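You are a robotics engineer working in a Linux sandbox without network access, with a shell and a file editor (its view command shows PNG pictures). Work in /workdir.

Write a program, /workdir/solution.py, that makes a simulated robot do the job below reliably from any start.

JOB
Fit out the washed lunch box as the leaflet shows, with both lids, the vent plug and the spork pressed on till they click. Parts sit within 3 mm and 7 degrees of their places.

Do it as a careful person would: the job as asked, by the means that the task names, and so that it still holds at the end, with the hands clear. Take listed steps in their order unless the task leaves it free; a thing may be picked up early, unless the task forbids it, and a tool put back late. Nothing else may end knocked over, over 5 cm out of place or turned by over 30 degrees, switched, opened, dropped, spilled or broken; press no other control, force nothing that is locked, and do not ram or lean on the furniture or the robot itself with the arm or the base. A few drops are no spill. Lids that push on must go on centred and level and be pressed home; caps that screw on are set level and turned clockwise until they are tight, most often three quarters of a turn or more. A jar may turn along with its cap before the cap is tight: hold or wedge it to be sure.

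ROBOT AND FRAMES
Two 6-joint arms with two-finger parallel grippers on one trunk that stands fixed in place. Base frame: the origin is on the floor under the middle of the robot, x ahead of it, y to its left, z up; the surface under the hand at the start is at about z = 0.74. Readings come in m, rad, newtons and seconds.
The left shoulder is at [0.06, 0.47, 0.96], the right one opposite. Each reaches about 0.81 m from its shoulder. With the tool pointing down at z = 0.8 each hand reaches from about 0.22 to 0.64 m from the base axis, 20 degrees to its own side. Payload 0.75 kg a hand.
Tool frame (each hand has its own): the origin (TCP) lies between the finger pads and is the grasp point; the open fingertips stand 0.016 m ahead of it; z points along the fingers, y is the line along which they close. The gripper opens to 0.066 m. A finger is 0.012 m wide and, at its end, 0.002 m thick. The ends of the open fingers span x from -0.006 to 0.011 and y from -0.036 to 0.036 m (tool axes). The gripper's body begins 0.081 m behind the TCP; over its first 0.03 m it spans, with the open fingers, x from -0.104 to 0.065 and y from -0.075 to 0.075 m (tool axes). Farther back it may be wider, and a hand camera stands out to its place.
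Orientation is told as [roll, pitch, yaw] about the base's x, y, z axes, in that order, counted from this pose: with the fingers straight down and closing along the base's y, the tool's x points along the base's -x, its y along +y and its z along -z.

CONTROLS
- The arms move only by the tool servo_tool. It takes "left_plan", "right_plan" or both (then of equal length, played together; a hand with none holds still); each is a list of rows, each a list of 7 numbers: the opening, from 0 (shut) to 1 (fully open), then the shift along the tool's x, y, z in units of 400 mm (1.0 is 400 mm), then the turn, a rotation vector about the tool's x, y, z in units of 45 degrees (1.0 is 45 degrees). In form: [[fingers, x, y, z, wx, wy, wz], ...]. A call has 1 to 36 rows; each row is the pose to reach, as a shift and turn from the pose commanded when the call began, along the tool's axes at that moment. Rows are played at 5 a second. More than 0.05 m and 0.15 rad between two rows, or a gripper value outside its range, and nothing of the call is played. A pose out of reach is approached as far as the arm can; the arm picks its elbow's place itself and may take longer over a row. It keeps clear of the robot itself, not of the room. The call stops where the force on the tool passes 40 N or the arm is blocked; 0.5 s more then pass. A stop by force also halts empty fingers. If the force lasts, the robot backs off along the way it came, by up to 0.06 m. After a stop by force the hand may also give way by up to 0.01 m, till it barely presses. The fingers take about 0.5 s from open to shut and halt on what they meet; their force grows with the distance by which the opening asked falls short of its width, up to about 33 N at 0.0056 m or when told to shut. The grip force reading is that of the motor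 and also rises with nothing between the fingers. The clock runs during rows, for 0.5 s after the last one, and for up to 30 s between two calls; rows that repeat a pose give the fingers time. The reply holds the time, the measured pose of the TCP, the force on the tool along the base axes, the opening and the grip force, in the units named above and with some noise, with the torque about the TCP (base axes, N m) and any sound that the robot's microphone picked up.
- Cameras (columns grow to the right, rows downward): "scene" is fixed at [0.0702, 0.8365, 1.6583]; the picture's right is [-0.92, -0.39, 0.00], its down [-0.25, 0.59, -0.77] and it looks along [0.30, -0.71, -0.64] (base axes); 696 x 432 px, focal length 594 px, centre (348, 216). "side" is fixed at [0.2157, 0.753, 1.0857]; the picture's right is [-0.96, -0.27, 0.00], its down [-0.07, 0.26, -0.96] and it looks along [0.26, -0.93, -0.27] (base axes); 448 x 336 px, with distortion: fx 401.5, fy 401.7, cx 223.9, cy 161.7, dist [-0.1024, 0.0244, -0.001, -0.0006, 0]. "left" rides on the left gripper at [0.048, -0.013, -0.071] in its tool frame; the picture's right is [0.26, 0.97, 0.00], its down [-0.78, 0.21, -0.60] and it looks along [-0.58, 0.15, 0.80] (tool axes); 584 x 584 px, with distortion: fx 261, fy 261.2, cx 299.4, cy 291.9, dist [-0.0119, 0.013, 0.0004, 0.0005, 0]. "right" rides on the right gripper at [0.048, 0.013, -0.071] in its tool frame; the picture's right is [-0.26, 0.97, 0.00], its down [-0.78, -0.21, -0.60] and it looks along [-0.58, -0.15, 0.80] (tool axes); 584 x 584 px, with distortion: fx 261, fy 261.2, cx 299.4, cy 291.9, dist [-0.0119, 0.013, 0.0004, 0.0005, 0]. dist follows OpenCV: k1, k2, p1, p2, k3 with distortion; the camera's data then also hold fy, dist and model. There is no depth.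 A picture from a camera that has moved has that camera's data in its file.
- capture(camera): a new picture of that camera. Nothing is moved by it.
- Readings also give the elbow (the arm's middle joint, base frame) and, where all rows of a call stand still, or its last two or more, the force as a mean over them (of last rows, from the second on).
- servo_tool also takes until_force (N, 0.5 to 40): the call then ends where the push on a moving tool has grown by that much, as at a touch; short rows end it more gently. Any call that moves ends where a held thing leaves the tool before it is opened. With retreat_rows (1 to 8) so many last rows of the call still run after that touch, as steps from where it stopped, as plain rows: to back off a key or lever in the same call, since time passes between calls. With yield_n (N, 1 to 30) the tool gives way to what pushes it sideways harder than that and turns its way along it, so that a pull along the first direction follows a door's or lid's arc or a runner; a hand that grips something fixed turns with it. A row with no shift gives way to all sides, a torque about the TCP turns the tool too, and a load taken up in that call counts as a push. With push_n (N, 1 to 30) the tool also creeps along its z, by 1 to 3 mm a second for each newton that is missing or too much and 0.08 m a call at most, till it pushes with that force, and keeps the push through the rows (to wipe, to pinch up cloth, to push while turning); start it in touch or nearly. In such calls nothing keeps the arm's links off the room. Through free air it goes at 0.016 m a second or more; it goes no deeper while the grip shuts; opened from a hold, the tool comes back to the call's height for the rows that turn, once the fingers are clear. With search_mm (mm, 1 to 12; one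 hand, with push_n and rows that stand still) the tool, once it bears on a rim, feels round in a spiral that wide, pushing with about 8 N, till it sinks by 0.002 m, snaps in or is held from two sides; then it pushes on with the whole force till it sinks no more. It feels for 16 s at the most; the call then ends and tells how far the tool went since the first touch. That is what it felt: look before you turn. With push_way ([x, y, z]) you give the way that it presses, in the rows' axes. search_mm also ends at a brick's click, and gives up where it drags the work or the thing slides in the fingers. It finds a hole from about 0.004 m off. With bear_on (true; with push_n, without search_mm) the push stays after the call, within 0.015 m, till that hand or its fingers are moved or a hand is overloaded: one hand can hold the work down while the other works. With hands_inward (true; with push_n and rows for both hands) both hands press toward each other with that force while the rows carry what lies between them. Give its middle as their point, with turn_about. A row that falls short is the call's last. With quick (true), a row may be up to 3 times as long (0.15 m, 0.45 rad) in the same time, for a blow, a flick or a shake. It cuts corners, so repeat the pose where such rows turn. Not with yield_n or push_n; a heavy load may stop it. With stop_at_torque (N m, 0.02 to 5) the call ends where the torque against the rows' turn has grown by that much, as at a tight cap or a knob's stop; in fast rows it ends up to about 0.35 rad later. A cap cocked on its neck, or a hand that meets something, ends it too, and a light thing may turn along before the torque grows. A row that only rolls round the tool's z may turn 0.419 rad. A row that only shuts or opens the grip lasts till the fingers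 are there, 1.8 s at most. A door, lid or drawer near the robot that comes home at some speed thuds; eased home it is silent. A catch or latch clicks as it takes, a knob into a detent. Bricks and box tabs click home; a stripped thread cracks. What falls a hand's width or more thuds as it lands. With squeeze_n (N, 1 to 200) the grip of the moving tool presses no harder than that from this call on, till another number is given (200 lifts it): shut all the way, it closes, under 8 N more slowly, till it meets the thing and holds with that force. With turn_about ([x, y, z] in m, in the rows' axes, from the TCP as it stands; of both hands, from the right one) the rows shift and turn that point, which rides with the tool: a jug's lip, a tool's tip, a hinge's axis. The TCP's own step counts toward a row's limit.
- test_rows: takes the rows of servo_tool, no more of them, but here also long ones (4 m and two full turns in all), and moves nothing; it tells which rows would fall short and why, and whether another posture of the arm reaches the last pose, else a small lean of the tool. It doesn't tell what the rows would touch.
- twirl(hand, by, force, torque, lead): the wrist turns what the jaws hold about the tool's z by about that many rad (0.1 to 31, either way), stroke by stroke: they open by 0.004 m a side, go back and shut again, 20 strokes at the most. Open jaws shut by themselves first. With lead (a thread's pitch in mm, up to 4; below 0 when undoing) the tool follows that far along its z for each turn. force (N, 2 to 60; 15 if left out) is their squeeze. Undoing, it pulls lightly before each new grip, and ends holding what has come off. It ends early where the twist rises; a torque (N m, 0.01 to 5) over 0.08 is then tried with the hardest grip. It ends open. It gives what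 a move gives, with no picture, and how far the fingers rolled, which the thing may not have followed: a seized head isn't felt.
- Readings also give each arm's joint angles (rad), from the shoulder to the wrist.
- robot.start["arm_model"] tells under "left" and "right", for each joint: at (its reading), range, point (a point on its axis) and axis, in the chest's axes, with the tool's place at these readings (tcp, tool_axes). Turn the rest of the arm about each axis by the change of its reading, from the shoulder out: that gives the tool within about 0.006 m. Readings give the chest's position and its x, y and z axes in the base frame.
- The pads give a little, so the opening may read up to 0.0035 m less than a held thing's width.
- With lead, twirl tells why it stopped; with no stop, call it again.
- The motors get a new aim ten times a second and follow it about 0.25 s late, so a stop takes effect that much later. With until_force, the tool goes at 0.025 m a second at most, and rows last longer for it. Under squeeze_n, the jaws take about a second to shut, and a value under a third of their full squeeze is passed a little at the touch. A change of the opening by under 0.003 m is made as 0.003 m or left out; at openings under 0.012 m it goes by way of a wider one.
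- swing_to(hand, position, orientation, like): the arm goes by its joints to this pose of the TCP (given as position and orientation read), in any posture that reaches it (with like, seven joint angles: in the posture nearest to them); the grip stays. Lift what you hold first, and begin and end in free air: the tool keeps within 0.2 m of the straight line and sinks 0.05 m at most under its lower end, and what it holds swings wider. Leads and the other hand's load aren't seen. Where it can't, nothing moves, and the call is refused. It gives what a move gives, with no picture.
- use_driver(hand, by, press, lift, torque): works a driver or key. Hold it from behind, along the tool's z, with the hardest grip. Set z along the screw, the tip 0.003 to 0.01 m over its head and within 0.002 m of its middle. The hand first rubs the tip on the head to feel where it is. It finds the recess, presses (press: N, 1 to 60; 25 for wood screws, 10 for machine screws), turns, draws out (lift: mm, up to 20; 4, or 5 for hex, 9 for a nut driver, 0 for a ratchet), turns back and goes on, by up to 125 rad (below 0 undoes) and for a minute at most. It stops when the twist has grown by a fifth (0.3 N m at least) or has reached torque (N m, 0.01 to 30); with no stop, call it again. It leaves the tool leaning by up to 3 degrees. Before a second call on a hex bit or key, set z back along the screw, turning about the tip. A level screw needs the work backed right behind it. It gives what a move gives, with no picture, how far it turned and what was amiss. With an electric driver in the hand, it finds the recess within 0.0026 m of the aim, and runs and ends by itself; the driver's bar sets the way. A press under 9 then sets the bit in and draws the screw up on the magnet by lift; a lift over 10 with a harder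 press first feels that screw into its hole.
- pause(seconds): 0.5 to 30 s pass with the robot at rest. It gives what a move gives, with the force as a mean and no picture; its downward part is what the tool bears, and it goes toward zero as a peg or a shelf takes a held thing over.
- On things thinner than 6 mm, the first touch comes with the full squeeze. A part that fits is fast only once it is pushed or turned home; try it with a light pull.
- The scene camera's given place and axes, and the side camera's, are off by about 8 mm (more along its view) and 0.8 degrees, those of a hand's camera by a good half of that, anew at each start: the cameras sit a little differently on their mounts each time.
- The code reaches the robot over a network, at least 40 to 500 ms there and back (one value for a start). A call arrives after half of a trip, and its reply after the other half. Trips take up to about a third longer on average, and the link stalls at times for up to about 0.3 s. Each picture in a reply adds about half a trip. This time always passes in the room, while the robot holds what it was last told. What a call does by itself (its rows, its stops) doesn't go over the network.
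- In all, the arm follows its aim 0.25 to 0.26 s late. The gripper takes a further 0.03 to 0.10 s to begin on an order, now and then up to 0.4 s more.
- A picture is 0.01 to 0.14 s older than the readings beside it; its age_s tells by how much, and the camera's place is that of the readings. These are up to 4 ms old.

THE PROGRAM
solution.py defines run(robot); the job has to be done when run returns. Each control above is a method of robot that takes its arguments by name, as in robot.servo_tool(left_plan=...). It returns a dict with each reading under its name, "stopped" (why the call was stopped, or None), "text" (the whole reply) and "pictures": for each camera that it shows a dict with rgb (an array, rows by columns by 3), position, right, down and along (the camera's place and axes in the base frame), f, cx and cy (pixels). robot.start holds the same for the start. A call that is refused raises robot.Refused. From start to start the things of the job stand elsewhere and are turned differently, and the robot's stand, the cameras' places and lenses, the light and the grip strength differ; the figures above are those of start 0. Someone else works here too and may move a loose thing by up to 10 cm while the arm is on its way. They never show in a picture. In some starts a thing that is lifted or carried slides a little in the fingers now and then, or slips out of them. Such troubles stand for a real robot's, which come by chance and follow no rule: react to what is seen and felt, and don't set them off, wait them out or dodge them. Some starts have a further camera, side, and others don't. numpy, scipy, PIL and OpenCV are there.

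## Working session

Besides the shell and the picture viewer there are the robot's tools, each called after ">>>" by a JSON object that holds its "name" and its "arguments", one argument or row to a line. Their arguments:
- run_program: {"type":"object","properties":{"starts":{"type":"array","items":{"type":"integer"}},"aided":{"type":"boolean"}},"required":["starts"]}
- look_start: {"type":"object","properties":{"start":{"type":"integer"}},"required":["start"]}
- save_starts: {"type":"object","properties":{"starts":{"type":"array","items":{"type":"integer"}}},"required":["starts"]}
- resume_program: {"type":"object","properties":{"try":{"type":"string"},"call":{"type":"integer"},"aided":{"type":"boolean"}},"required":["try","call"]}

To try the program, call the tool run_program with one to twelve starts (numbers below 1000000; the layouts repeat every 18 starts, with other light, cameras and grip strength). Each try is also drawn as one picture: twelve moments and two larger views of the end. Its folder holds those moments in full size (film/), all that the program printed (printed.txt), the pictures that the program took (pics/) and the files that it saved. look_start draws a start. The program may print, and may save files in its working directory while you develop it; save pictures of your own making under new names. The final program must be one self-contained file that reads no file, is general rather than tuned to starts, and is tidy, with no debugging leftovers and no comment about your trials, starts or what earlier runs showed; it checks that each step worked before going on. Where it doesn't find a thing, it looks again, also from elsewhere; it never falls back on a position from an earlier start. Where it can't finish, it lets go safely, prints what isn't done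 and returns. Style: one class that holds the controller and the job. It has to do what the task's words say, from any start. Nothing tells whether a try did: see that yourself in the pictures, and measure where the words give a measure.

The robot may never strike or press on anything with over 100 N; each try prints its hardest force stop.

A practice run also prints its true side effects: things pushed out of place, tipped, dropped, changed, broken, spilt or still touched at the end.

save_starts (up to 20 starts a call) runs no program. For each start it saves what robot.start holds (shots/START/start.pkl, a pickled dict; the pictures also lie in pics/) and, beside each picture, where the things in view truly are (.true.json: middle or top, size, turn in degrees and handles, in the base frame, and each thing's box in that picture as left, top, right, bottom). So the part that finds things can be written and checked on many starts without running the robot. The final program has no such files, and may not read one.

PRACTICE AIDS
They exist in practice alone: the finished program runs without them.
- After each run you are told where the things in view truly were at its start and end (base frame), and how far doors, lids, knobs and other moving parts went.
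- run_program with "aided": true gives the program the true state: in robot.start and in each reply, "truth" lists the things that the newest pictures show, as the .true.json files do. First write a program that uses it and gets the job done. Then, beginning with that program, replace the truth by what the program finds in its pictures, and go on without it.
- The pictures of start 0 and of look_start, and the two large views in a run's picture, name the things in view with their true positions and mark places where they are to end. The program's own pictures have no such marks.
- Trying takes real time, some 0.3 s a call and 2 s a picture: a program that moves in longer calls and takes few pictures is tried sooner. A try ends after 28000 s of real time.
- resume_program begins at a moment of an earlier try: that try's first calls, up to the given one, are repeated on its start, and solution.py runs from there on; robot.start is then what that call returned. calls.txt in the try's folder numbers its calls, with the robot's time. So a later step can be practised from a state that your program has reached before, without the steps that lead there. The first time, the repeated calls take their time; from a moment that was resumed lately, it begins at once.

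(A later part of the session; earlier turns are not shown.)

View /workdir/view/a.png

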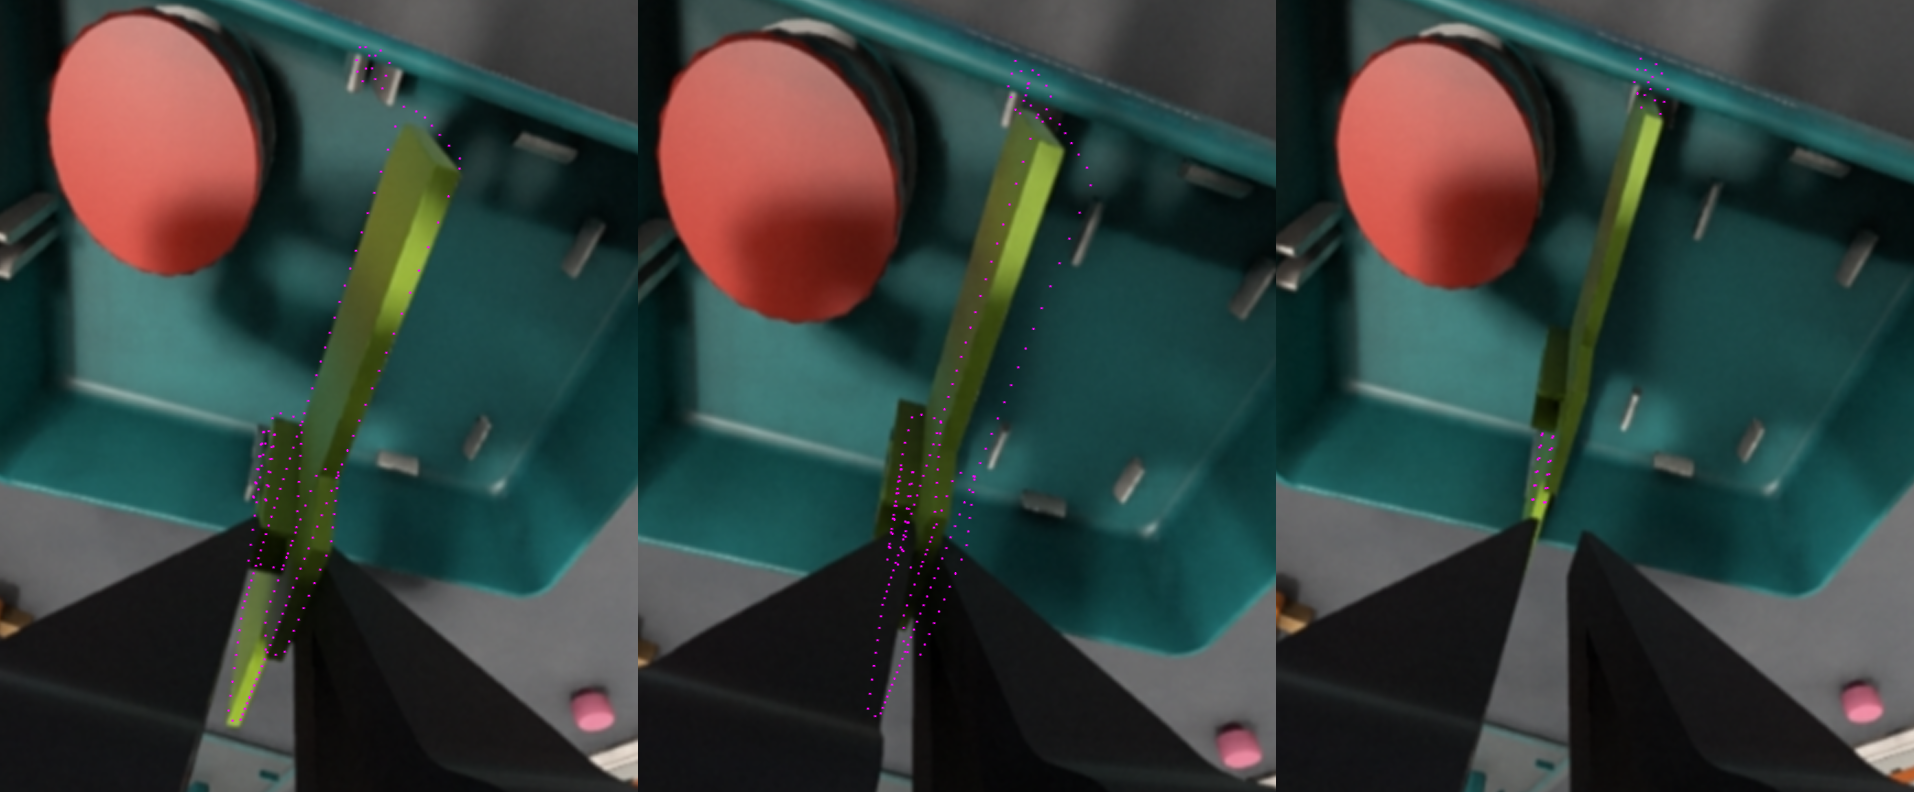

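```bash
cd /workdir; ls; wc -l src/*.py tools/*.py; cat src/a_head.py src/b_shapes.py src/b2_const.py
```

```text
pics
runs
shots
solution.py
src
start0
tools
view
   213 src/a_head.py
    17 src/b2_const.py
    88 src/b_shapes.py
   436 src/c_core.py
   147 src/d_survey.py
   151 src/e_plan.py
   161 src/f_hand.py
    87 tools/bundle.py
     6 tools/c1.py
    20 tools/c2.py
    18 tools/col.py
    91 tools/dev.py
    66 tools/devjob.py
     8 tools/f1.py
    19 tools/f2.py
    55 tools/f3.py
  1213 tools/job.py
    10 tools/lay.py
    12 tools/lay2.py
    26 tools/meas.py
    14 tools/mont.py
    18 tools/o1.py
    14 tools/o2.py
    13 tools/o3.py
     9 tools/o4.py
    22 tools/o5.py
    18 tools/o6.py
    49 tools/off.py
    30 tools/p1.py
    21 tools/plan.py
    12 tools/show.py
    14 tools/showlog.py
     7 tools/t1.py
     9 tools/t10.py
    27 tools/t2.py
     8 tools/t3.py
    31 tools/t4.py
    27 tools/t5.py
    33 tools/t6.py
     9 tools/t7.py
     7 tools/t8.py
    24 tools/t9.py
    49 tools/vis.py
  3309 total
"""Fit out the lunch box as its leaflet shows.

Poses are 4 x 4 matrices in metres. The shapes of the things are given in millimetres, in frames
at the middle of their undersides. The hand cameras fit these shapes to the pictures; the same
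fits tell how far the arms truly are from their readings.
"""
from types import SimpleNamespace

import cv2
import numpy as np
from numpy.linalg import inv, norm
from scipy.optimize import least_squares

MM = 0.001
DEG = np.pi / 180
TABLE = 0.74
HANDS = ("left", "right")

# ---------------------------------------------------------------- geometry


def turn(vector):
    """Rotation matrices of rotation vectors."""
    vector = np.asarray(vector, float)
    angle = norm(vector, axis=-1)[..., None, None]
    cross = np.cross(np.eye(3), vector[..., None, :])
    return (np.eye(3) + np.sinc(angle / np.pi) * cross
            + 0.5 * np.sinc(angle / (2 * np.pi)) ** 2 * cross @ cross)


def turn_of(matrix):
    """Rotation vector of a rotation by less than half a turn."""
    axis = 0.5 * (matrix[[2, 0, 1], [1, 2, 0]] - matrix[[1, 2, 0], [2, 0, 1]])
    return axis / np.sinc(np.arctan2(norm(axis), 0.5 * (np.trace(matrix) - 1)) / np.pi)


def about(axis, angle):
    """Rotation about the x (0), y (1) or z (2) axis."""
    return turn(np.multiply.outer(angle, np.eye(3)[axis]))


def frame(rotation=np.eye(3), position=(0, 0, 0)):
    shape = np.broadcast_shapes(np.shape(rotation)[:-2], np.shape(position)[:-1])
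    pose = np.zeros(shape + (4, 4))
    pose[..., :3, :3], pose[..., :3, 3], pose[..., 3, 3] = rotation, position, 1
    return pose


def level(x, y, z=TABLE, yaw=0.0):
    return frame(about(2, yaw), np.stack(np.broadcast_arrays(x, y, z), -1))


def nudge(step):
    """Pose of a shift and a rotation vector."""
    return frame(turn(step[3:]), step[:3])


def step_of(pose):
    return np.r_[pose[:3, 3], turn_of(pose[:3, :3])]


def raised(pose, height):
    return frame(position=(0, 0, height)) @ pose


def apply(pose, points):
    return points @ np.swapaxes(pose[..., :3, :3], -1, -2) + pose[..., None, :3, 3]


def yaw_of(pose):
    return np.arctan2(pose[..., 1, 0], pose[..., 0, 0])


def lean_of(pose):
    return np.arccos(np.clip(pose[..., 2, 2], -1, 1))


def flatten(pose, z=None):
    return level(pose[0, 3], pose[1, 3], pose[2, 3] if z is None else z, yaw_of(pose))


def wrap(angle):
    return (angle + np.pi) % (2 * np.pi) - np.pi


def ramp(value, low, high):
    return np.clip((value - low) / (high - low), 0, 1)


# ---------------------------------------------------------------- arms

SHOULDER = {"left": np.array([0.06, 0.47, 0.96]), "right": np.array([0.06, -0.47, 0.96])}
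UPPER_ARM, UPPER_BEND, FOREARM, WRIST_TO_TOOL = np.hypot(0.3, 0.06), np.arctan2(0.06, 0.3), 0.3, 0.1997
JOINT_LOW = np.array([-1.6, -1.1, 0.42, -1.7, 0.25, -2.75])
JOINT_HIGH = np.array([1.6, 1.16, 3.0, 1.7, 2.1, 2.75])
STIFFNESS = np.array([80.0, 390, 320, 45, 105, 50])
CORRECTION = np.array([4, 0.01, 0.01, 5, 6, 10]) / 1000
DOWN = np.diag([-1.0, 1, -1])
FULL_OPENING = 0.066
PAD = np.array([0.0034, 0, 0.016])      # middle of the fingertips in the tool frame


def tool_pose(hand, joints):
    """Waist, shoulder, elbow, forearm roll, wrist pitch and tool roll to the tool's pose."""
    q = np.moveaxis(joints, -1, 0)
    waist = about(2, q[0])
    forearm = waist @ about(1, q[1] + q[2])
    tool = forearm @ about(2, q[3]) @ about(1, q[4]) @ about(2, q[5])
    upper = waist @ about(1, q[1] + UPPER_BEND)
    return frame(tool, SHOULDER[hand] + UPPER_ARM * upper[..., 2] + FOREARM * forearm[..., 2]
                 + WRIST_TO_TOOL * tool[..., 2])


def joints_of(hand, pose):
    """Inverse of tool_pose; out of reach the elbow comes out nearly straight."""
    x, y, z = np.moveaxis(pose[..., :3, 3] - WRIST_TO_TOOL * pose[..., :3, 2] - SHOULDER[hand], -1, 0)
    bend = (x * x + y * y + z * z - UPPER_ARM ** 2 - FOREARM ** 2) / (2 * UPPER_ARM * FOREARM)
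    waist, elbow = np.arctan2(y, x), np.arccos(np.clip(bend, -1, 0.98))
    shoulder = (np.arctan2(np.hypot(x, y), z)
                - np.arctan2(FOREARM * np.sin(elbow), UPPER_ARM + FOREARM * np.cos(elbow)))
    wrist = about(1, -shoulder - elbow) @ about(2, -waist) @ pose[..., :3, :3]
    return np.stack([waist, shoulder - UPPER_BEND, elbow + UPPER_BEND,
                     np.arctan2(wrist[..., 1, 2], wrist[..., 0, 2]), lean_of(wrist),
                     np.arctan2(wrist[..., 2, 1], -wrist[..., 2, 0])], -1)


def jacobian(hand, joints, point):
    """Shift of a point of the tool, and its turn, by each joint."""
    pose, moved = tool_pose(hand, joints), tool_pose(hand, joints + 1e-6 * np.eye(6))
    return np.array([np.r_[(each - pose)[:3] @ np.r_[point, 1], turn_of(each[:3, :3] @ pose[:3, :3].T)]
                     for each in moved]).T / 1e-6


def pointing(yaw, lean=0.0, toward=0.0):
    """Tool down and turned by yaw, with the fingertips then leant toward an azimuth."""
    return about(2, toward) @ about(1, -lean) @ about(2, yaw - toward) @ DOWN


def finger(opening, side, part):
    """Corners of a finger's tapered end, or of its root, in the tool frame."""
    sections = {"end": ((16, -1.6, 8.3, 0, 1.8), (-24, -15.4, 16.6, 3.6, 18.4)),
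                "shank": ((-24, -15.4, 16.6, 1, 18.4), (-45, -21, 22, 1, 26)),
                "root": ((-33, 10, 19, 0, 21), (-40, 10, 25, 0, 23), (-47, -21, 28, 0, 26),
                         (-62, -21, 28, 0, 34))}[part]
    return np.array([(x * MM, side * (opening / 2 + y * MM), z * MM) for z, x0, x1, y0, y1 in sections
                     for x in (x0, x1) for y in (y0, y1)])


def grid(x, y, z):
    return np.stack(np.meshgrid(x, y, z), -1).reshape(-1, 3) * MM


GRIPPER_BODY = np.vstack([grid(np.linspace(-104, 65, 10), np.linspace(-75, 75, 9), -81),
                          grid((45, 65), (-30, -10, 10, 30), -60), grid((-104, 65), (-75, 0, 75), (-111, -135))])


def gripper(opening):
    """Points on the gripper's underside, and how much room each needs."""
    corners = np.array([finger(opening, side, part) for side in (-1, 1) for part in ("end", "shank")])
    points = np.linspace(corners[:, :4], corners[:, 4:], 7)
    points = np.linspace(points[..., :2, :], points[..., 2:, :], 3).reshape(-1, 3)
    return np.vstack([points, GRIPPER_BODY]), np.r_[np.zeros(len(points)), np.full(len(GRIPPER_BODY), 0.008)]


# ---------------------------------------------------------------- shapes

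# hue, its tolerance (degrees), and the saturations between which a pixel comes to count
COLOURS = {"teal": (180, 18, 0.1, 0.5), "pale teal": (176, 26, 0.09, 0.2),
           "green": (72, 16, 0.4, 0.6), "yellow": (44, 7.5, 0.55, 0.7),
           "blue": (215, 14, 0.25, 0.45), "red": (5, 9, 0.35, 0.55),
           "orange": (24, 9, 0.5, 0.66), "wood": (31, 9, 0.25, 0.4), "pink": (343, 12, 0.17, 0.32)}


def circle(radius, z, x=0, y=0):
    angle = np.linspace(0, 2 * np.pi, 40, endpoint=False)
    return np.c_[x + radius * np.cos(angle), y + radius * np.sin(angle), np.full(40, z)] * MM


def rounded(half_x, half_y, radius, z, x=0, y=0):
    angle = (np.arange(4)[:, None] + np.linspace(0, 1, 5)).ravel() * np.pi / 2
    corner = np.repeat([(1, 1), (-1, 1), (-1, -1), (1, -1)], 5, 0) * (half_x - radius, half_y - radius)
    return np.c_[corner + radius * np.c_[np.cos(angle), np.sin(angle)] + (x, y), np.full(20, z)] * MM


def pillow(half_x, half_y, radius, low, high, x=0):
    """A block with all its edges rounded."""
    return np.vstack([rounded(half_x - radius * (1 - c), half_y - radius * (1 - c), radius * c, z, x)
                      for c, s in ((1, 0), (0.87, 0.5), (0.5, 0.87), (0.02, 1))
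                      for z in (low + radius * (1 - s), high - radius * (1 - s))])


def block(x, y, z):
    """Corners of a block from its ranges."""
    return np.array([(a, b, c) for a in x for b in y for c in z], float) * MM


def lump(colour, *points):
    """A convex piece, seen by its outline."""
    return SimpleNamespace(colour=colour, points=np.vstack(points), hole=False)


def hole(colour, *points):
    """A convex piece or an opening, seen by the colour round it."""
    return SimpleNamespace(colour=colour, points=np.vstack(points), hole=True)


def shape(pieces, solids, symmetry):
    """Solids are blocks that hide and obstruct; symmetry is the least turn that changes nothing."""
    bounds = np.array([(solid.min(0), solid.max(0)) for solid in solids])
    turns = frame(about(2, np.arange(0, 360, symmetry or 15) * DEG))
    return SimpleNamespace(pieces=pieces, solids=bounds, symmetry=symmetry, turns=turns,
                           size=bounds[:, 1].max(0) - bounds[:, 0].min(0))


def divider(colour, half, *ribs):
    plate = block((-half, half), (-1.5, 1.5), (0, 36))
    tab = np.vstack([block((-17, 17), (-1.5, 1.5), (36,)), block((-13, 13), (-1.5, 1.5), (48,))])
    return shape([lump(colour, piece) for piece in (plate, tab, *ribs)], [plate, tab, *ribs],
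                 360 if ribs else 180)


SHAPES = {
    "box": shape(
        [lump("teal", rounded(93, 59, 9.8, 60), rounded(93, 59, 9.5, 4.8)),
         hole("teal", circle(23.2, 11.8, 49, -29), circle(23.2, 4, 49, -29))],
        [block((-93, 93), y, (0, 60)) for y in ((-59, -56.5), (56.5, 59))]
        + [block(x, (-59, 59), (0, 60)) for x in ((-93, -90.5), (90.5, 93))]
        + [block((2, 14), y, (0, 45)) for y in ((-57, -50), (50, 57))] + [block((84, 91), (-6, 6), (0, 45))], 360),
    "pot": shape([lump("white", circle(19, 40)), hole("white", circle(16, 40))],
                 [block((-19, 19), (-19, 19), (0, 40))], 0),
    "pot lid": shape([lump("red", circle(22.5, 0), circle(22.5, 12))],
                     [block((-21, 21), (-21, 21), (0, 12))], 0),
    "long divider": divider("green", 55.5, block((-4.5, 4.5), (-7.5, -1.5), (0, 36))),
    "short divider": divider("yellow", 39.5),
    "ice pack": shape([lump("blue", pillow(21, 47, 4, 0, 22))], [block((-21, 21), (-47, 47), (0, 22))], 180),
    "lid": shape(
        [lump("teal", rounded(36, 6.9, 3.5, 11.5), pillow(36, 6.9, 3.7, 26, 34)),
         lump("teal", circle(10, 10, 0, 36), circle(10, 18.4, 0, 36))]
        + [lump("teal", block((x - 4.9, x + 4.9), (-36 + 7.6 * side, -36 + 10 * side), (10, 16.2)))
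           for x in (-48, 8) for side in (-1, 1)]
        + [lump("teal", block((71.2 * side, 74 * side), (-43, -29), (10, 16))) for side in (-1, 1)]
        + [lump("pale teal", block((-80, 80), (51.1 * side, 55.6 * side), (5.8,))) for side in (-1, 1)]
        + [lump("pale teal", block((85.1 * side, 89.6 * side), (-46, 46), (5.8,))) for side in (-1, 1)],
        [block((-36, 36), (-7, 7), (10, 34)), block((-95, 95), (-61, 61), (6, 10)),
         block((-7, 7), (29, 43), (10, 18))], 360),
    "plug": shape([lump("pink", circle(10, 9.3), circle(10, 20))], [block((-10, 10), (-10, 10), (9, 20))], 0),
    "spork": shape(
        [lump("orange", pillow(48.3, 6.4, 3.1, 4.8, 11.5, -21.7)),
         lump("orange", *(block((x,), (-y, y), z) for x, y, z in (
             (24.3, 6.5, (0, 7.3)), (38, 14.6, (1,)), (51, 15.9, (3.5,)), (70, 12.2, (2.5,)))))],
        [block((-70, 25), (-6.4, 6.4), (5, 11)), block((25, 70), (-16, 16), (0, 6))], 360),
    "rack": shape([lump("wood", block((-62, 62), (-45, 45), (0, 10)))],
                  [block((-62, 62), (-45, 45), (0, 10))], 180),
}



def pinches(*spots):
    """Tool poses that pinch a thing at (x, y, z), closing across a yaw, with every lean."""
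    leans = np.arange(-45, 46, 5) * DEG
    return np.concatenate([frame(pointing(yaw * DEG, leans, yaw * DEG), np.array(spot) * MM)
                           for *spot, yaw in spots]) @ frame(position=(0, 0, 0.003) - PAD)


def handling(width, gap, lift, *spots):
    """How wide a thing is at its grips, how much wider to open, and how far to lift it straight up."""
    return SimpleNamespace(width=width * MM, gap=gap * MM, lift=lift * MM, grips=pinches(*spots))


HANDLING = {
    "box": handling(2.5, 16, 30, *((x, y, 44, yaw) for x in (-40, -16, 34) for y in (-57.8, 57.8) for yaw in (0, 180)),
                    *((x, y, 44, yaw) for x, y in ((-91.8, 0), (91.8, 26)) for yaw in (-90, 90))),
    "pot": handling(38, 16, 30, (0, 0, 28, 0)),
    "pot lid": handling(45, 14, 30, (0, 0, 6.5, 0)),
    "long divider": handling(3, 16, 30, (0, 0, 42, 0), (0, 0, 42, 180)),
    "short divider": handling(3, 16, 30, (0, 0, 44.5, 0)),
    "ice pack": handling(42, 14, 30, (0, 0, 12, 90)),
    "lid": handling(14, 16, 30, (0, 0, 20, 0), (0, 0, 20, 180)),
    "plug": handling(20, 16, 30, (0, 0, 15.5, 0)),
    "spork": handling(13, 14, 30, (-14, 0, 8, 0), (-14, 0, 8, 180)),
}


def seat(host, x, y, z, yaw, stops, clicks=False):
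    """A part's place in its host, and the heights above it at which it is lined up."""
    return SimpleNamespace(host=host, pose=level(x * MM, y * MM, z * MM, yaw * DEG),
                           stops=np.array(stops) * MM, clicks=clicks)


# in the leaflet's order
SEATS = {
    "pot": seat("box", 49, -29, 4, 0, (66, 14)),
    "pot lid": seat("box", 49, -29, 35, 0, (36, 14), clicks=True),
    "long divider": seat("box", 8, 0, 4, 90, (62,)),
    "short divider": seat("box", 50, 0, 4, 0, (62,)),
    "ice pack": seat("box", -43, 0, 4, 0, (66, 14)),
    "lid": seat("box", 0, 0, 54, 0, (13,), clicks=True),
    "plug": seat("lid", 0, 36, 9, 0, (15,), clicks=True),
    "spork": seat("lid", 0, -36, 10, 0, (14,), clicks=True),
}
SMALL_PARTS = ("pot", "pot lid", "ice pack", "plug")
ROW_UNITS = np.array([0.4] * 3 + [np.pi / 4] * 3)
MOUNT_SPREAD = np.array([3 * MM, 3 * MM, 7 * MM, 0.4 * DEG, 0.4 * DEG, 0.4 * DEG])
MOUNT_FLOOR = np.array([0.3 * MM, 0.3 * MM, 0.4 * MM, 0.12 * DEG, 0.12 * DEG, 0.12 * DEG])
ERROR_SPREAD = np.r_[np.array([1.2, 0.4, 0.4, 4, 2.5, 0.8]) * DEG, 6 * MM, 6 * MM, 4 * MM, MOUNT_SPREAD]
SIGHTING_FLOOR = np.array([0.4 * MM, 0.4 * MM, 0.4 * MM, 0.15 * DEG, 0.15 * DEG, 0.15 * DEG])
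STANDING = np.array([10 * MM, 10 * MM, 0.7 * MM, 0.3 * DEG, 0.3 * DEG, 10 * DEG])
LOOSE = np.array([20 * MM, 20 * MM, 20 * MM, 5 * DEG, 5 * DEG, 10 * DEG])

FEET = {"long divider": (0.01,), "short divider": (0.01,), "spork": (0.012, 0)}
WORKSPACE = np.array([(0.2, -0.62), (0.74, 0.48)])
SAFE_HEIGHT = 0.9
LEAFLET_SLOPE = 0.4
PARKED = {hand: frame(pointing(0), (0.36, SHOULDER[hand][1], 1.02)) for hand in HANDS}
RELEASE_GAP = 0.0045
ROOM = {"rack": 0.012, "lid": 0.012, "long divider": 0.012, "short divider": 0.012}
IN_HAND = np.array([3 * MM, 0.6 * MM, 2 * MM, 1 * DEG, 4 * DEG, 1.5 * DEG])
ROW6 = np.array([MM] * 3 + [DEG] * 3)  #dev
```

```bash
cd /workdir; cat src/c_core.py
```

```text
class LunchBoxJob:
    def __init__(self, robot):
        self.robot = robot
        self.reading = robot.start
        self.arms = {hand: self.new_arm(hand) for hand in HANDS}
        self.where = {}             # last known poses of the loose things
        self.feet = {}              # how high above the table they rest
        self.fitted = {}            # poses of the fitted parts in the box
        self.sightings = []         # poses of the box in the hand cameras, for the calibration
        self.epoch = 0              # counts the times the box may have been shifted
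        self.sounds = ""
        self.leaflet = self.table_edge = None

    def note(self, *words):  #dev
        print(f"[{len(self.robot.calls)}]", *(np.round(w / (ROW6 if len(w) == 6 else MM), 1) if isinstance(w, np.ndarray) else round(w, 2) if isinstance(w, float) else w for w in words))  #dev

    def new_arm(self, hand):
        """Errors are 6 joint offsets, a shift of the shoulder and 6 of the camera's mount."""
        pose = self.read_pose(hand)
        return SimpleNamespace(
            aim=joints_of(hand, pose), goal=pose, opening=self.reading[hand + "_width"], held=None, grip=None,
            mount=inv(pose) @ self.picture_pose(self.robot.start["pictures"][hand]),
            cast=np.ones(3, np.float32), errors=np.zeros(15), mount_seen=np.zeros(6), mount_weight=np.diag(1 / MOUNT_SPREAD))

    # ------------------------------------------------------------ readings and true poses

    def read_pose(self, hand):
        roll, pitch, yaw = self.reading[hand + "_orientation"]
        return frame(about(2, yaw) @ about(1, pitch) @ about(0, roll) @ DOWN, self.reading[hand + "_position"])

    @staticmethod
    def picture_pose(picture):
        u, _, v = np.linalg.svd(np.stack([picture["right"], picture["down"], picture["along"]], 1))
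        return frame(u @ v, picture["position"])

    def true_pose(self, hand, joints, errors=None):
        errors = self.arms[hand].errors if errors is None else errors
        return frame(position=errors[6:9]) @ tool_pose(hand, joints + errors[:6])

    def joints_for(self, hand, pose):
        """The joint readings at which the tool truly has this pose."""
        errors = self.arms[hand].errors
        return joints_of(hand, frame(position=-errors[6:9]) @ pose) - errors[:6]

    def joints(self, hand):
        return joints_of(hand, self.read_pose(hand))

    def tool(self, hand):
        return self.true_pose(hand, self.joints(hand))

    def camera(self, view):
        arm = self.arms[view.hand]
        return self.true_pose(view.hand, view.joints) @ arm.mount @ nudge(arm.errors[9:])

    def slack(self, hand, pose):
        """How far the joints stay from their limits; negative out of reach."""
        joints = self.joints_for(hand, pose)
        return np.minimum(joints - JOINT_LOW, JOINT_HIGH - joints).min(-1)

    # ------------------------------------------------------------ motion

    def play(self, hand, path, opening=None, **options):
        """Command a list of joint positions; tells whether it ran to its end."""
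        arm = self.arms[hand]
        arm.opening = arm.opening if opening is None else opening
        for first in range(0, len(path), 36):
            batch = np.array(path[first:first + 36])
            rows = [[min(arm.opening / FULL_OPENING, 1.0), *(step_of(step) / ROW_UNITS).tolist()]
                    for step in inv(tool_pose(hand, arm.aim)) @ tool_pose(hand, batch)]
            self.reading = self.robot.servo_tool(**{hand + "_plan": rows}, **options)
            self.sounds += self.reading["text"].lower()
            arm.aim = batch[-1]
            if self.reading["stopped"]:
                self.note("STOPPED", self.reading["stopped"])  #dev
                arm.aim, arm.goal = self.joints(hand), self.tool(hand)
                return False
        return True

    def follow(self, hand, waypoints, stride=0.04, **options):
        """Go through joint positions in rows that are short enough, and come to rest."""
        path = [self.arms[hand].aim]
        for waypoint in waypoints:
            line = tool_pose(hand, np.linspace(path[-1], waypoint, 9))
            steps = np.array([step_of(step) for step in inv(line[:-1]) @ line[1:]])
            rows = 8 * max(norm(steps[:, :3], axis=1).max() / stride, norm(steps[:, 3:], axis=1).max() / 0.135)
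            path += list(np.linspace(path[-1], waypoint, int(rows) + 2)[1:])
        return self.play(hand, path[1:] + path[-1:], **options)

    @staticmethod
    def lag(hand, joints, direction):
        """How far the joints trail their aims when they move this way; most where they lift the arm."""
        lever = norm(tool_pose(hand, joints)[:2, 3] - SHOULDER[hand][:2])
        return (np.array([0, 0.003 + 0.033 * lever, 0.008, 0, 0.002, 0])
                - np.sign(direction) * np.array([0.002, 0.005 + 0.021 * lever, 0.005, 0.002, 0.002, 0.002]))

    def move(self, hand, *goals):
        """Go by the joints through free air."""
        arm, waypoints = self.arms[hand], []
        last = self.joints(hand)
        lag = np.clip(last - arm.aim, self.lag(hand, last, 1), self.lag(hand, last, -1))
        for goal in goals:
            joints = self.joints_for(hand, goal)
            lag = lag + ramp(abs(joints - last), 0.002, 0.008) * (self.lag(hand, joints, joints - last) - lag)
            waypoints.append(joints - lag)
            last = joints
        arm.goal = goals[-1]
        return self.follow(hand, waypoints)

    def rise(self, hand, height):
        """Go straight up or down from where the tool is, taking up the joints' play first."""
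        arm, now, tool = self.arms[hand], self.joints(hand), self.tool(hand)
        heights = np.linspace(0, height, 2 + int(abs(height) / 0.012))
        path = self.joints_for(hand, np.array([raised(tool, each) for each in heights]))
        way = np.sign(path[-1] - path[0]) * (abs(path[-1] - path[0]) > 0.002)
        play = way * np.maximum(way * (now - self.lag(hand, now, way) - arm.aim) - 0.002, 0)
        return self.follow(hand, arm.aim + play + path[int(abs(play).max() < 0.005):] - path[0])

    def relax(self, hand):
        """Stop pushing, and stay."""
        arm, now = self.arms[hand], self.joints(hand)
        arm.goal = self.tool(hand)
        self.follow(hand, [now - self.lag(hand, now, 0)])

    def working_point(self, hand):
        """The middle of the held thing's underside, or else of the fingertips, in the tool frame."""
        arm = self.arms[hand]
        return inv(arm.grip)[:3, 3] if arm.held else PAD

    def miss(self, hand):
        """Shift of the working point and turn that would bring the tool to its goal, in base axes."""
        goal, tool = self.arms[hand].goal, self.tool(hand)
        return np.r_[(goal - tool)[:3] @ np.r_[self.working_point(hand), 1], turn_of(goal[:3, :3] @ tool[:3, :3].T)]

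    def settle(self, hand, tolerance):
        """Work the tool sideways onto its goal, by the waist and the wrist, which have little play."""
        arm = self.arms[hand]
        weights = 1 / np.array([0.2 * MM, 0.2 * MM, np.inf, 0.8 * DEG, 0.8 * DEG, 0.2 * DEG])
        slopes = weights[:, None] * jacobian(hand, self.joints(hand), self.working_point(hand))
        for _ in range(10):
            miss = self.miss(hand)
            if norm(miss[:2]) < tolerance and abs(miss[5]) < 10 * tolerance:
                break
            step = np.linalg.solve(slopes.T @ slopes + np.diag(CORRECTION ** -2), slopes.T @ (weights * miss))
            if not self.follow(hand, [arm.aim + np.clip(step, -0.025, 0.025)]):
                break
        self.note("  settle", _, self.miss(hand))  #dev

    def approach(self, hand, goal, tolerance):
        """Come down onto a goal from straight above it."""
        arm = self.arms[hand]
        arm.goal = goal
        miss = self.miss(hand)
        if norm(miss[:2]) > 0.005 or norm(miss[3:5]) > 2.5 * DEG or miss[2] > 0.003:
            self.move(hand, self.within_reach(hand, raised(goal, max(0.012, -miss[2]))))
            arm.goal = goal
        if self.miss(hand)[2] < -0.02:
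            self.settle(hand, 2 * MM)
        for _ in range(2):
            if self.miss(hand)[2] < -0.002:
                self.rise(hand, self.miss(hand)[2] + 0.0005)
        self.settle(hand, tolerance)

    def set_opening(self, hand, opening, **options):
        self.play(hand, [self.arms[hand].aim] * 2, opening, **options)
        return self.reading[hand + "_width"]

    # ------------------------------------------------------------ pictures

    def look(self, hand):
        """A white-balanced picture of the hand's camera, with the fingers masked."""
        picture = self.robot.capture(camera=hand)["pictures"][hand]
        return self.view_of(hand, picture, self.reading[hand + "_width"])

    def view_of(self, hand, picture, opening):
        image = picture["rgb"].astype(np.float32)
        grey = image[::4, ::4].reshape(-1, 3)
        grey = grey[(np.ptp(grey, axis=1) < 0.25 * grey.max(1)) & (grey.min(1) > 40) & (grey.max(1) < 230)]
        if len(grey) > 2500:
            self.arms[hand].cast = np.median(grey / grey.mean(1, keepdims=True), 0)
        image = cv2.GaussianBlur(image / self.arms[hand].cast, (0, 0), 0.7)
        view = SimpleNamespace(
            hand=hand, image=image, hsv=cv2.cvtColor(image, cv2.COLOR_RGB2HSV), maps={}, opening=opening,
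            joints=joints_of(hand, self.picture_pose(picture) @ inv(self.arms[hand].mount)),
            focal=np.array([picture["f"], picture.get("fy", picture["f"])]),
            centre=np.array([picture["cx"], picture["cy"]]) - 0.5, distortion=picture.get("dist", np.zeros(5)))
        self.mask_fingers(view)
        return view

    def mask_fingers(self, view):
        arm = self.arms[view.hand]
        seen_from = inv(arm.mount @ nudge(arm.errors[9:]))
        fingers = [apply(seen_from, finger(view.opening, side, part))
                   for side in (-1, 1) for part in ("end", "shank", "root")]
        view.fingers = cv2.dilate(self.paint(view, fingers), np.ones((7, 7), np.uint8))

    @staticmethod
    def project(view, points):
        """Pixels of points in the camera's frame."""
        x, y = np.moveaxis(points[..., :2] / np.maximum(points[..., 2:], 0.004), -1, 0)
        k1, k2, p1, p2, k3 = view.distortion
        square = np.minimum(x * x + y * y, 3)
        radial = 1 + square * (k1 + square * (k2 + square * k3))
        return view.centre + view.focal * np.stack([x * radial + 2 * p1 * x * y + p2 * (square + 2 * x * x),
                                                    y * radial + 2 * p2 * x * y + p1 * (square + 2 * y * y)], -1)

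    def ground(self, view, pixels, height):
        """Where the rays of these pixels meet a level plane."""
        camera = self.camera(view)
        rays = np.c_[(pixels - view.centre) / view.focal, np.ones(len(pixels))]
        for _ in range(2):
            rays[:, :2] += (pixels - self.project(view, rays)) / view.focal
        rays = rays @ camera[:3, :3].T
        return camera[:3, 3] + rays * ((height - camera[2, 3]) / np.minimum(rays[:, 2:], -0.05))

    def paint(self, view, lumps):
        """Mask of convex point sets in the camera's frame."""
        mask = np.zeros(view.image.shape[:2], np.uint8)
        for points in lumps:
            corners = np.round(8 * self.project(view, points)).astype(np.int32)
            cv2.fillConvexPoly(mask, cv2.convexHull(corners), 1, shift=3)
        return mask

    @staticmethod
    def sample(image, pixels):
        pixels = pixels.astype(np.float32).reshape(len(pixels), -1, 2)
        return cv2.remap(image, pixels, None, cv2.INTER_LINEAR, borderMode=cv2.BORDER_REPLICATE)

    @staticmethod
    def colour_map(view, colour):
        """How well each pixel has this colour, from 0 to 1."""
        if colour not in view.maps:
            hue, saturation, value = cv2.split(view.hsv)
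            if colour == "white":
                around = cv2.morphologyEx(value, cv2.MORPH_OPEN, np.ones((13, 13), np.uint8))
                match = ramp(value / (around + 5), 1.1, 1.4) * ramp(saturation, 0.33, 0.23)
            else:
                middle, tolerance, pale, full = COLOURS[colour]
                match = (ramp(abs((hue - middle + 180) % 360 - 180), 1.3 * tolerance, 0.7 * tolerance)
                         * ramp(saturation, pale, full) * ramp(saturation * value, 4, 9))
            view.maps[colour] = match.astype(np.float32)
        return view.maps[colour]

    # ------------------------------------------------------------ fitting shapes to pictures

    def outline(self, view, points, seen_from):
        """Points every few pixels along a convex piece's outline, their pixels and outward normals."""
        local = apply(seen_from, points)
        hull = cv2.convexHull(np.float32(1000 * local[:, :2] / np.maximum(local[:, 2:], 0.004)), returnPoints=False)
        corners = points[np.r_[hull[:, 0], hull[0]]]
        length = norm(np.diff(np.clip(self.project(view, apply(seen_from, corners)), -600, 1200), axis=0), axis=1)
        marks = np.r_[0, np.cumsum(length)]
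        along = np.arange(1.5, marks[-1], 3.0)
        index = np.searchsorted(marks, along) - 1
        edge = corners[index + 1] - corners[index]
        spots = corners[index] + edge * ((along - marks[index]) / length[index])[:, None]
        pixels = self.project(view, apply(seen_from, spots))
        tangent = self.project(view, apply(seen_from, spots + 0.01 * edge)) - pixels
        normals = tangent[:, ::-1] * (1, -1) / (norm(tangent, axis=1, keepdims=True) + 1e-12)
        inside = ((pixels > 5) & (pixels < np.array(view.image.shape[1::-1]) - 6)).all(1)
        inside &= apply(seen_from, spots)[:, 2] > 0.01
        return spots[inside], pixels[inside], normals[inside]

    def scene(self):
        """Poses of all things, the held ones too."""
        held = {arm.held: self.tool(hand) @ inv(arm.grip) for hand, arm in self.arms.items() if arm.held}
        things = {**self.where, **held}
        return {**things, **{name: things["box"] @ pose for name, pose in self.fitted.items()}}

    @staticmethod
    def hidden(eye, points, scene):
        """Which points lie behind a solid; a solid does not hide its own surface."""
        behind = np.zeros(len(points), bool)
        for name, pose in scene.items():
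            low, high = SHAPES[name].solids[:, None, 0] - MM, SHAPES[name].solids[:, None, 1] + MM
            start, ends = apply(inv(pose), eye[None]), apply(inv(pose), points)
            near, far = (low - start) / (ends - start + 1e-12), (high - start) / (ends - start + 1e-12)
            enters, leaves = np.minimum(near, far).max(-1), np.maximum(near, far).min(-1)
            behind |= ((enters < leaves) & (leaves > 0) & (leaves < 1)).any(0)
        return behind

    def find_edges(self, view, pixels, normals, colour, reach):
        """How far along each normal the colour ends, to a fraction of a pixel; nan where it does not."""
        steps = np.arange(-reach - 3, reach + 3.1, 0.5)
        line = pixels[:, None] + normals[:, None] * steps[:, None]
        profile, offsets, rows = self.sample(view.image, line), steps[6:-6], np.arange(len(pixels))
        if colour in ("white", "dark"):
            shade = profile.mean(-1) * (1 if colour == "white" else -1)
            slope = (shade[:, 4:-8] - shade[:, 8:-4]) / (abs(shade[:, 6:-6]) + 15)
            score, least = slope, 0.08
        else:
            match = self.sample(self.colour_map(view, colour), line)
            score, least = (match[:, 1:-11] + match[:, 3:-9] - match[:, 9:-3] - match[:, 11:-1]) / 2, 0.3
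        best = np.argmax(score * np.exp(-0.5 * (offsets / reach) ** 2), 1)
        if colour not in ("white", "dark"):
            contrast = profile[rows, best + 1] - profile[rows, best + 11]
            shade = np.einsum("nkc,nc->nk", profile, contrast - contrast.mean(1, keepdims=True))
            slope = shade[:, 4:-8] - shade[:, 8:-4]
        peak = np.argmax(np.where(abs(offsets - offsets[best, None]) < 1.6, slope, -np.inf), 1)
        peak = np.clip(peak, 1, len(offsets) - 2)
        before, top, after = (slope[rows, peak + k] for k in (-1, 0, 1))
        offset = offsets[peak] + 0.5 * np.clip(0.5 * (before - after) / np.minimum(before - 2 * top + after, -1e-9), -1, 1)
        return np.where(score[rows, best] > least, offset, np.nan)

    def match(self, view, pieces, pose, reach, scene):
        """Visible outline points of the pieces, the edges found for them, their normals and pieces."""
        camera = self.camera(view)
        seen_from, found = inv(camera) @ pose, [np.zeros((0, 8))]
        lumps = [apply(seen_from, piece.points) for piece in pieces if not piece.hole]
        body = self.paint(view, lumps).astype(np.float32)
        for number, piece in enumerate(pieces):
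            spots, pixels, normals = self.outline(view, piece.points, seen_from)
            if not piece.colour or not len(spots):
                continue
            clear = ~self.hidden(camera[:3, 3], apply(pose, spots), scene)
            if piece.colour != "dark":
                clear &= self.sample(view.fingers, pixels)[:, 0] == 0
            if not piece.hole:
                clear &= self.sample(body, pixels + 2.5 * normals)[:, 0] < 0.5
            spots, pixels, normals = spots[clear], pixels[clear], normals[clear] * (-1 if piece.hole else 1)
            if len(spots):
                edges = pixels + normals * self.find_edges(view, pixels, normals, piece.colour, reach)[:, None]
                found.append(np.c_[spots, edges, normals, np.full(len(spots), number)])
        return np.split(np.vstack(found), [3, 5, 7], axis=1)

    def fit_pieces(self, view, pieces, pose, spread, scene, pivot=None, reaches=(8, 4, 2.5, 2.5)):
        """Refine a pose on the picture's edges. Spread is how far it may be off along and about
        the pivot's axes. Support is the share of the visible outline that agrees with the result."""
        pivot = pose if pivot is None else pivot
        seen_from, inner, step = inv(self.camera(view)) @ pivot, inv(pivot) @ pose, np.zeros(6)
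        for reach in reaches:
            spots, edges, normals, numbers = self.match(view, pieces, pivot @ nudge(step) @ inner, reach, scene)
            for _ in range(4):
                trials = np.array([seen_from @ nudge(step + d) @ inner for d in 1e-6 * np.eye(7, 6, -1)])
                misses = ((self.project(view, apply(trials, spots)) - edges) * normals).sum(-1)
                miss, slopes = np.nan_to_num(misses[0], nan=99), np.nan_to_num(misses[1:] - misses[0]) / 1e-6
                weight = 1 / (1 + (miss / max(0.7, reach / 3)) ** 2) ** 2
                weight /= 0.25 * max(1, weight.sum() / 60)
                information = slopes * weight @ slopes.T + np.diag(spread ** -2)
                step = step - np.linalg.solve(information, slopes @ (weight * miss) + step / spread ** 2)
        agrees = abs(miss) < 1.1
        return SimpleNamespace(pose=pivot @ nudge(step) @ inner, step=step, information=information,
                               doubt=np.sqrt(np.diag(inv(information))), count=int(agrees.sum()),
                               support=agrees.sum() / (len(miss) + 2), agrees=agrees, numbers=numbers[:, 0],
                               edges=edges)

    def fit(self, view, name, pose, spread=None, **options):
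        scene = {**self.scene(), name: pose}
        return self.fit_pieces(view, SHAPES[name].pieces, pose, STANDING if spread is None else spread,
                               scene, **options)

    def slide_over(self, view, name, pose, radius):
        """Shift a thing's silhouette over the picture; returns the best score and pose."""
        seen_from, pieces = inv(self.camera(view)) @ pose, SHAPES[name].pieces
        colour = pieces[0].colour
        lumps = [apply(seen_from, piece.points) for piece in pieces if not piece.hole and piece.colour == colour]
        body = self.paint(view, lumps)
        x, y, width, height = cv2.boundingRect(cv2.dilate(body, np.ones((9, 9), np.uint8)))
        if body.sum() < 30:
            return 0, pose
        holes = [apply(seen_from, piece.points) for piece in pieces if piece.hole]
        body = (body & ~self.paint(view, holes))[y:y + height, x:x + width]
        template = (1.7 * body - 0.7 * cv2.dilate(body, np.ones((7, 7), np.uint8))).astype(np.float32)
        middle = apply(seen_from, pieces[0].points.mean(0, keepdims=True))
        pad = int(np.clip(radius * view.focal[0] / max(middle[0, 2], 0.03), 3, 80))
        evidence = np.pad((2 * ramp(self.colour_map(view, colour), 0.1, 0.6) - 1) * (1 - view.fingers), pad)
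        scores = cv2.matchTemplate(evidence[y:y + height + 2 * pad, x:x + width + 2 * pad], template, cv2.TM_CCORR)
        _, score, _, corner = cv2.minMaxLoc(scores)
        pixel = self.project(view, middle)
        start, end = self.ground(view, np.vstack([pixel, pixel + np.array(corner) - pad]),
                                 pose[2, 3] + pieces[0].points[:, 2].mean())
        return score / abs(template).sum(), frame(position=end - start) @ pose

    def search(self, view, name, pose, radius, yaws=(0,), spread=None):
        """Fit a thing that may be off by this radius and by these turns."""
        guesses = [self.slide_over(view, name, pose @ frame(about(2, yaw)), radius) for yaw in yaws]
        best = self.slide_over(view, name, max(guesses, key=lambda guess: guess[0])[1], radius / 3)[1]
        return max((self.fit(view, name, guess, spread) for guess in (pose, best)), key=lambda fit: fit.count)

    # ------------------------------------------------------------ calibration

    def calibrate_camera(self, views):
        """Tell where the camera sits on its mount from the outlines of the open fingers."""
        arm, opening = self.arms[views[0].hand], views[0].opening
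        view = SimpleNamespace(**{**vars(views[0]), "image": np.mean([view.image for view in views], 0)})
        ends = [lump("dark", finger(opening, side, "end")) for side in (-1, 1)]
        shanks = [lump(None, finger(opening, side, "shank")) for side in (-1, 1)]
        seen_from, camera = inv(arm.mount), self.camera(view)
        spots, _, normals = map(np.vstack, zip(*(self.outline(view, end.points, seen_from) for end in ends)))
        spots, normals = spots[spots[:, 2] > -0.018][::2], normals[spots[:, 2] > -0.018][::2]
        shifts = np.mgrid[-8:9, -8:9, -18:19:2].reshape(3, -1).T * MM
        pixels, shade = self.project(view, apply(seen_from, spots) - shifts[:, None]), view.image.mean(-1)
        contrast = self.sample(shade, pixels + 2.5 * normals) - self.sample(shade, pixels - 2.5 * normals)
        tool = camera @ frame(position=-shifts[np.clip(contrast, -20, 20).mean(1).argmax()]) @ seen_from
        fit = self.fit_pieces(view, ends + shanks, tool, MOUNT_SPREAD, {}, pivot=camera, reaches=(4, 3, 2.5))
        if fit.support > 0.55:
            arm.mount_weight = np.linalg.cholesky(inv(inv(fit.information) + np.diag(MOUNT_FLOOR ** 2))).T
            arm.mount_seen = arm.errors[9:] = step_of(seen_from @ inv(fit.pose) @ camera)
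        for view in views:
            self.mask_fingers(view)

    def note_box(self, view, fit):
        """Keep a good sighting of the box on the table for the calibration."""
        if fit.support > 0.6 and fit.count > 80:
            self.sightings.append(SimpleNamespace(
                hand=view.hand, joints=view.joints, box=inv(self.camera(view)) @ fit.pose, epoch=self.epoch,
                doubt=np.hypot(2 * fit.doubt, SIGHTING_FLOOR)))

    def calibrate(self):
        """Find the arms' errors: in every sighting the box stands level on the table, and from one
        sighting to the next it stays where it is, unless somebody has moved it."""
        seen = self.sightings
        if not seen:
            return
        joints, boxes, doubt = (np.array([getattr(s, key) for s in seen]) for key in ("joints", "box", "doubt"))
        linked = np.diff([s.epoch for s in seen]) == 0
        link_doubt = np.hypot(doubt[1:], doubt[:-1])[:, [0, 1, 5]]

        def misses(scaled):
            poses, priors = np.zeros_like(boxes), []
            for hand, errors in zip(HANDS, scaled.reshape(2, -1) * ERROR_SPREAD):
                arm, own = self.arms[hand], np.array([s.hand == hand for s in seen])
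                poses[own] = self.true_pose(hand, joints[own], errors) @ arm.mount @ nudge(errors[9:]) @ boxes[own]
                priors += [errors[:9] / ERROR_SPREAD[:9], arm.mount_weight @ (errors[9:] - arm.mount_seen)]
            unlevel = np.c_[poses[:, 2, 3] - TABLE, poses[:, 2, 1], poses[:, 2, 0]] / doubt[:, 2:5]
            moves = inv(poses[:-1]) @ poses[1:]
            moved = np.c_[moves[:, :2, 3], np.sin(2 * yaw_of(moves)) / 2] / link_doubt
            data = np.vstack([unlevel, moved[linked]])
            size = norm(data, axis=1, keepdims=True) / softness + 1e-9
            return np.concatenate([(data * np.sqrt(np.log1p(size ** 2)) / size).ravel()] + priors)

        scaled = np.concatenate([self.arms[hand].errors / ERROR_SPREAD for hand in HANDS])
        for softness in (10, 2):
            scaled = least_squares(misses, scaled, max_nfev=12).x
        for hand, errors in zip(HANDS, scaled.reshape(2, -1) * ERROR_SPREAD):
            self.arms[hand].errors = errors
```

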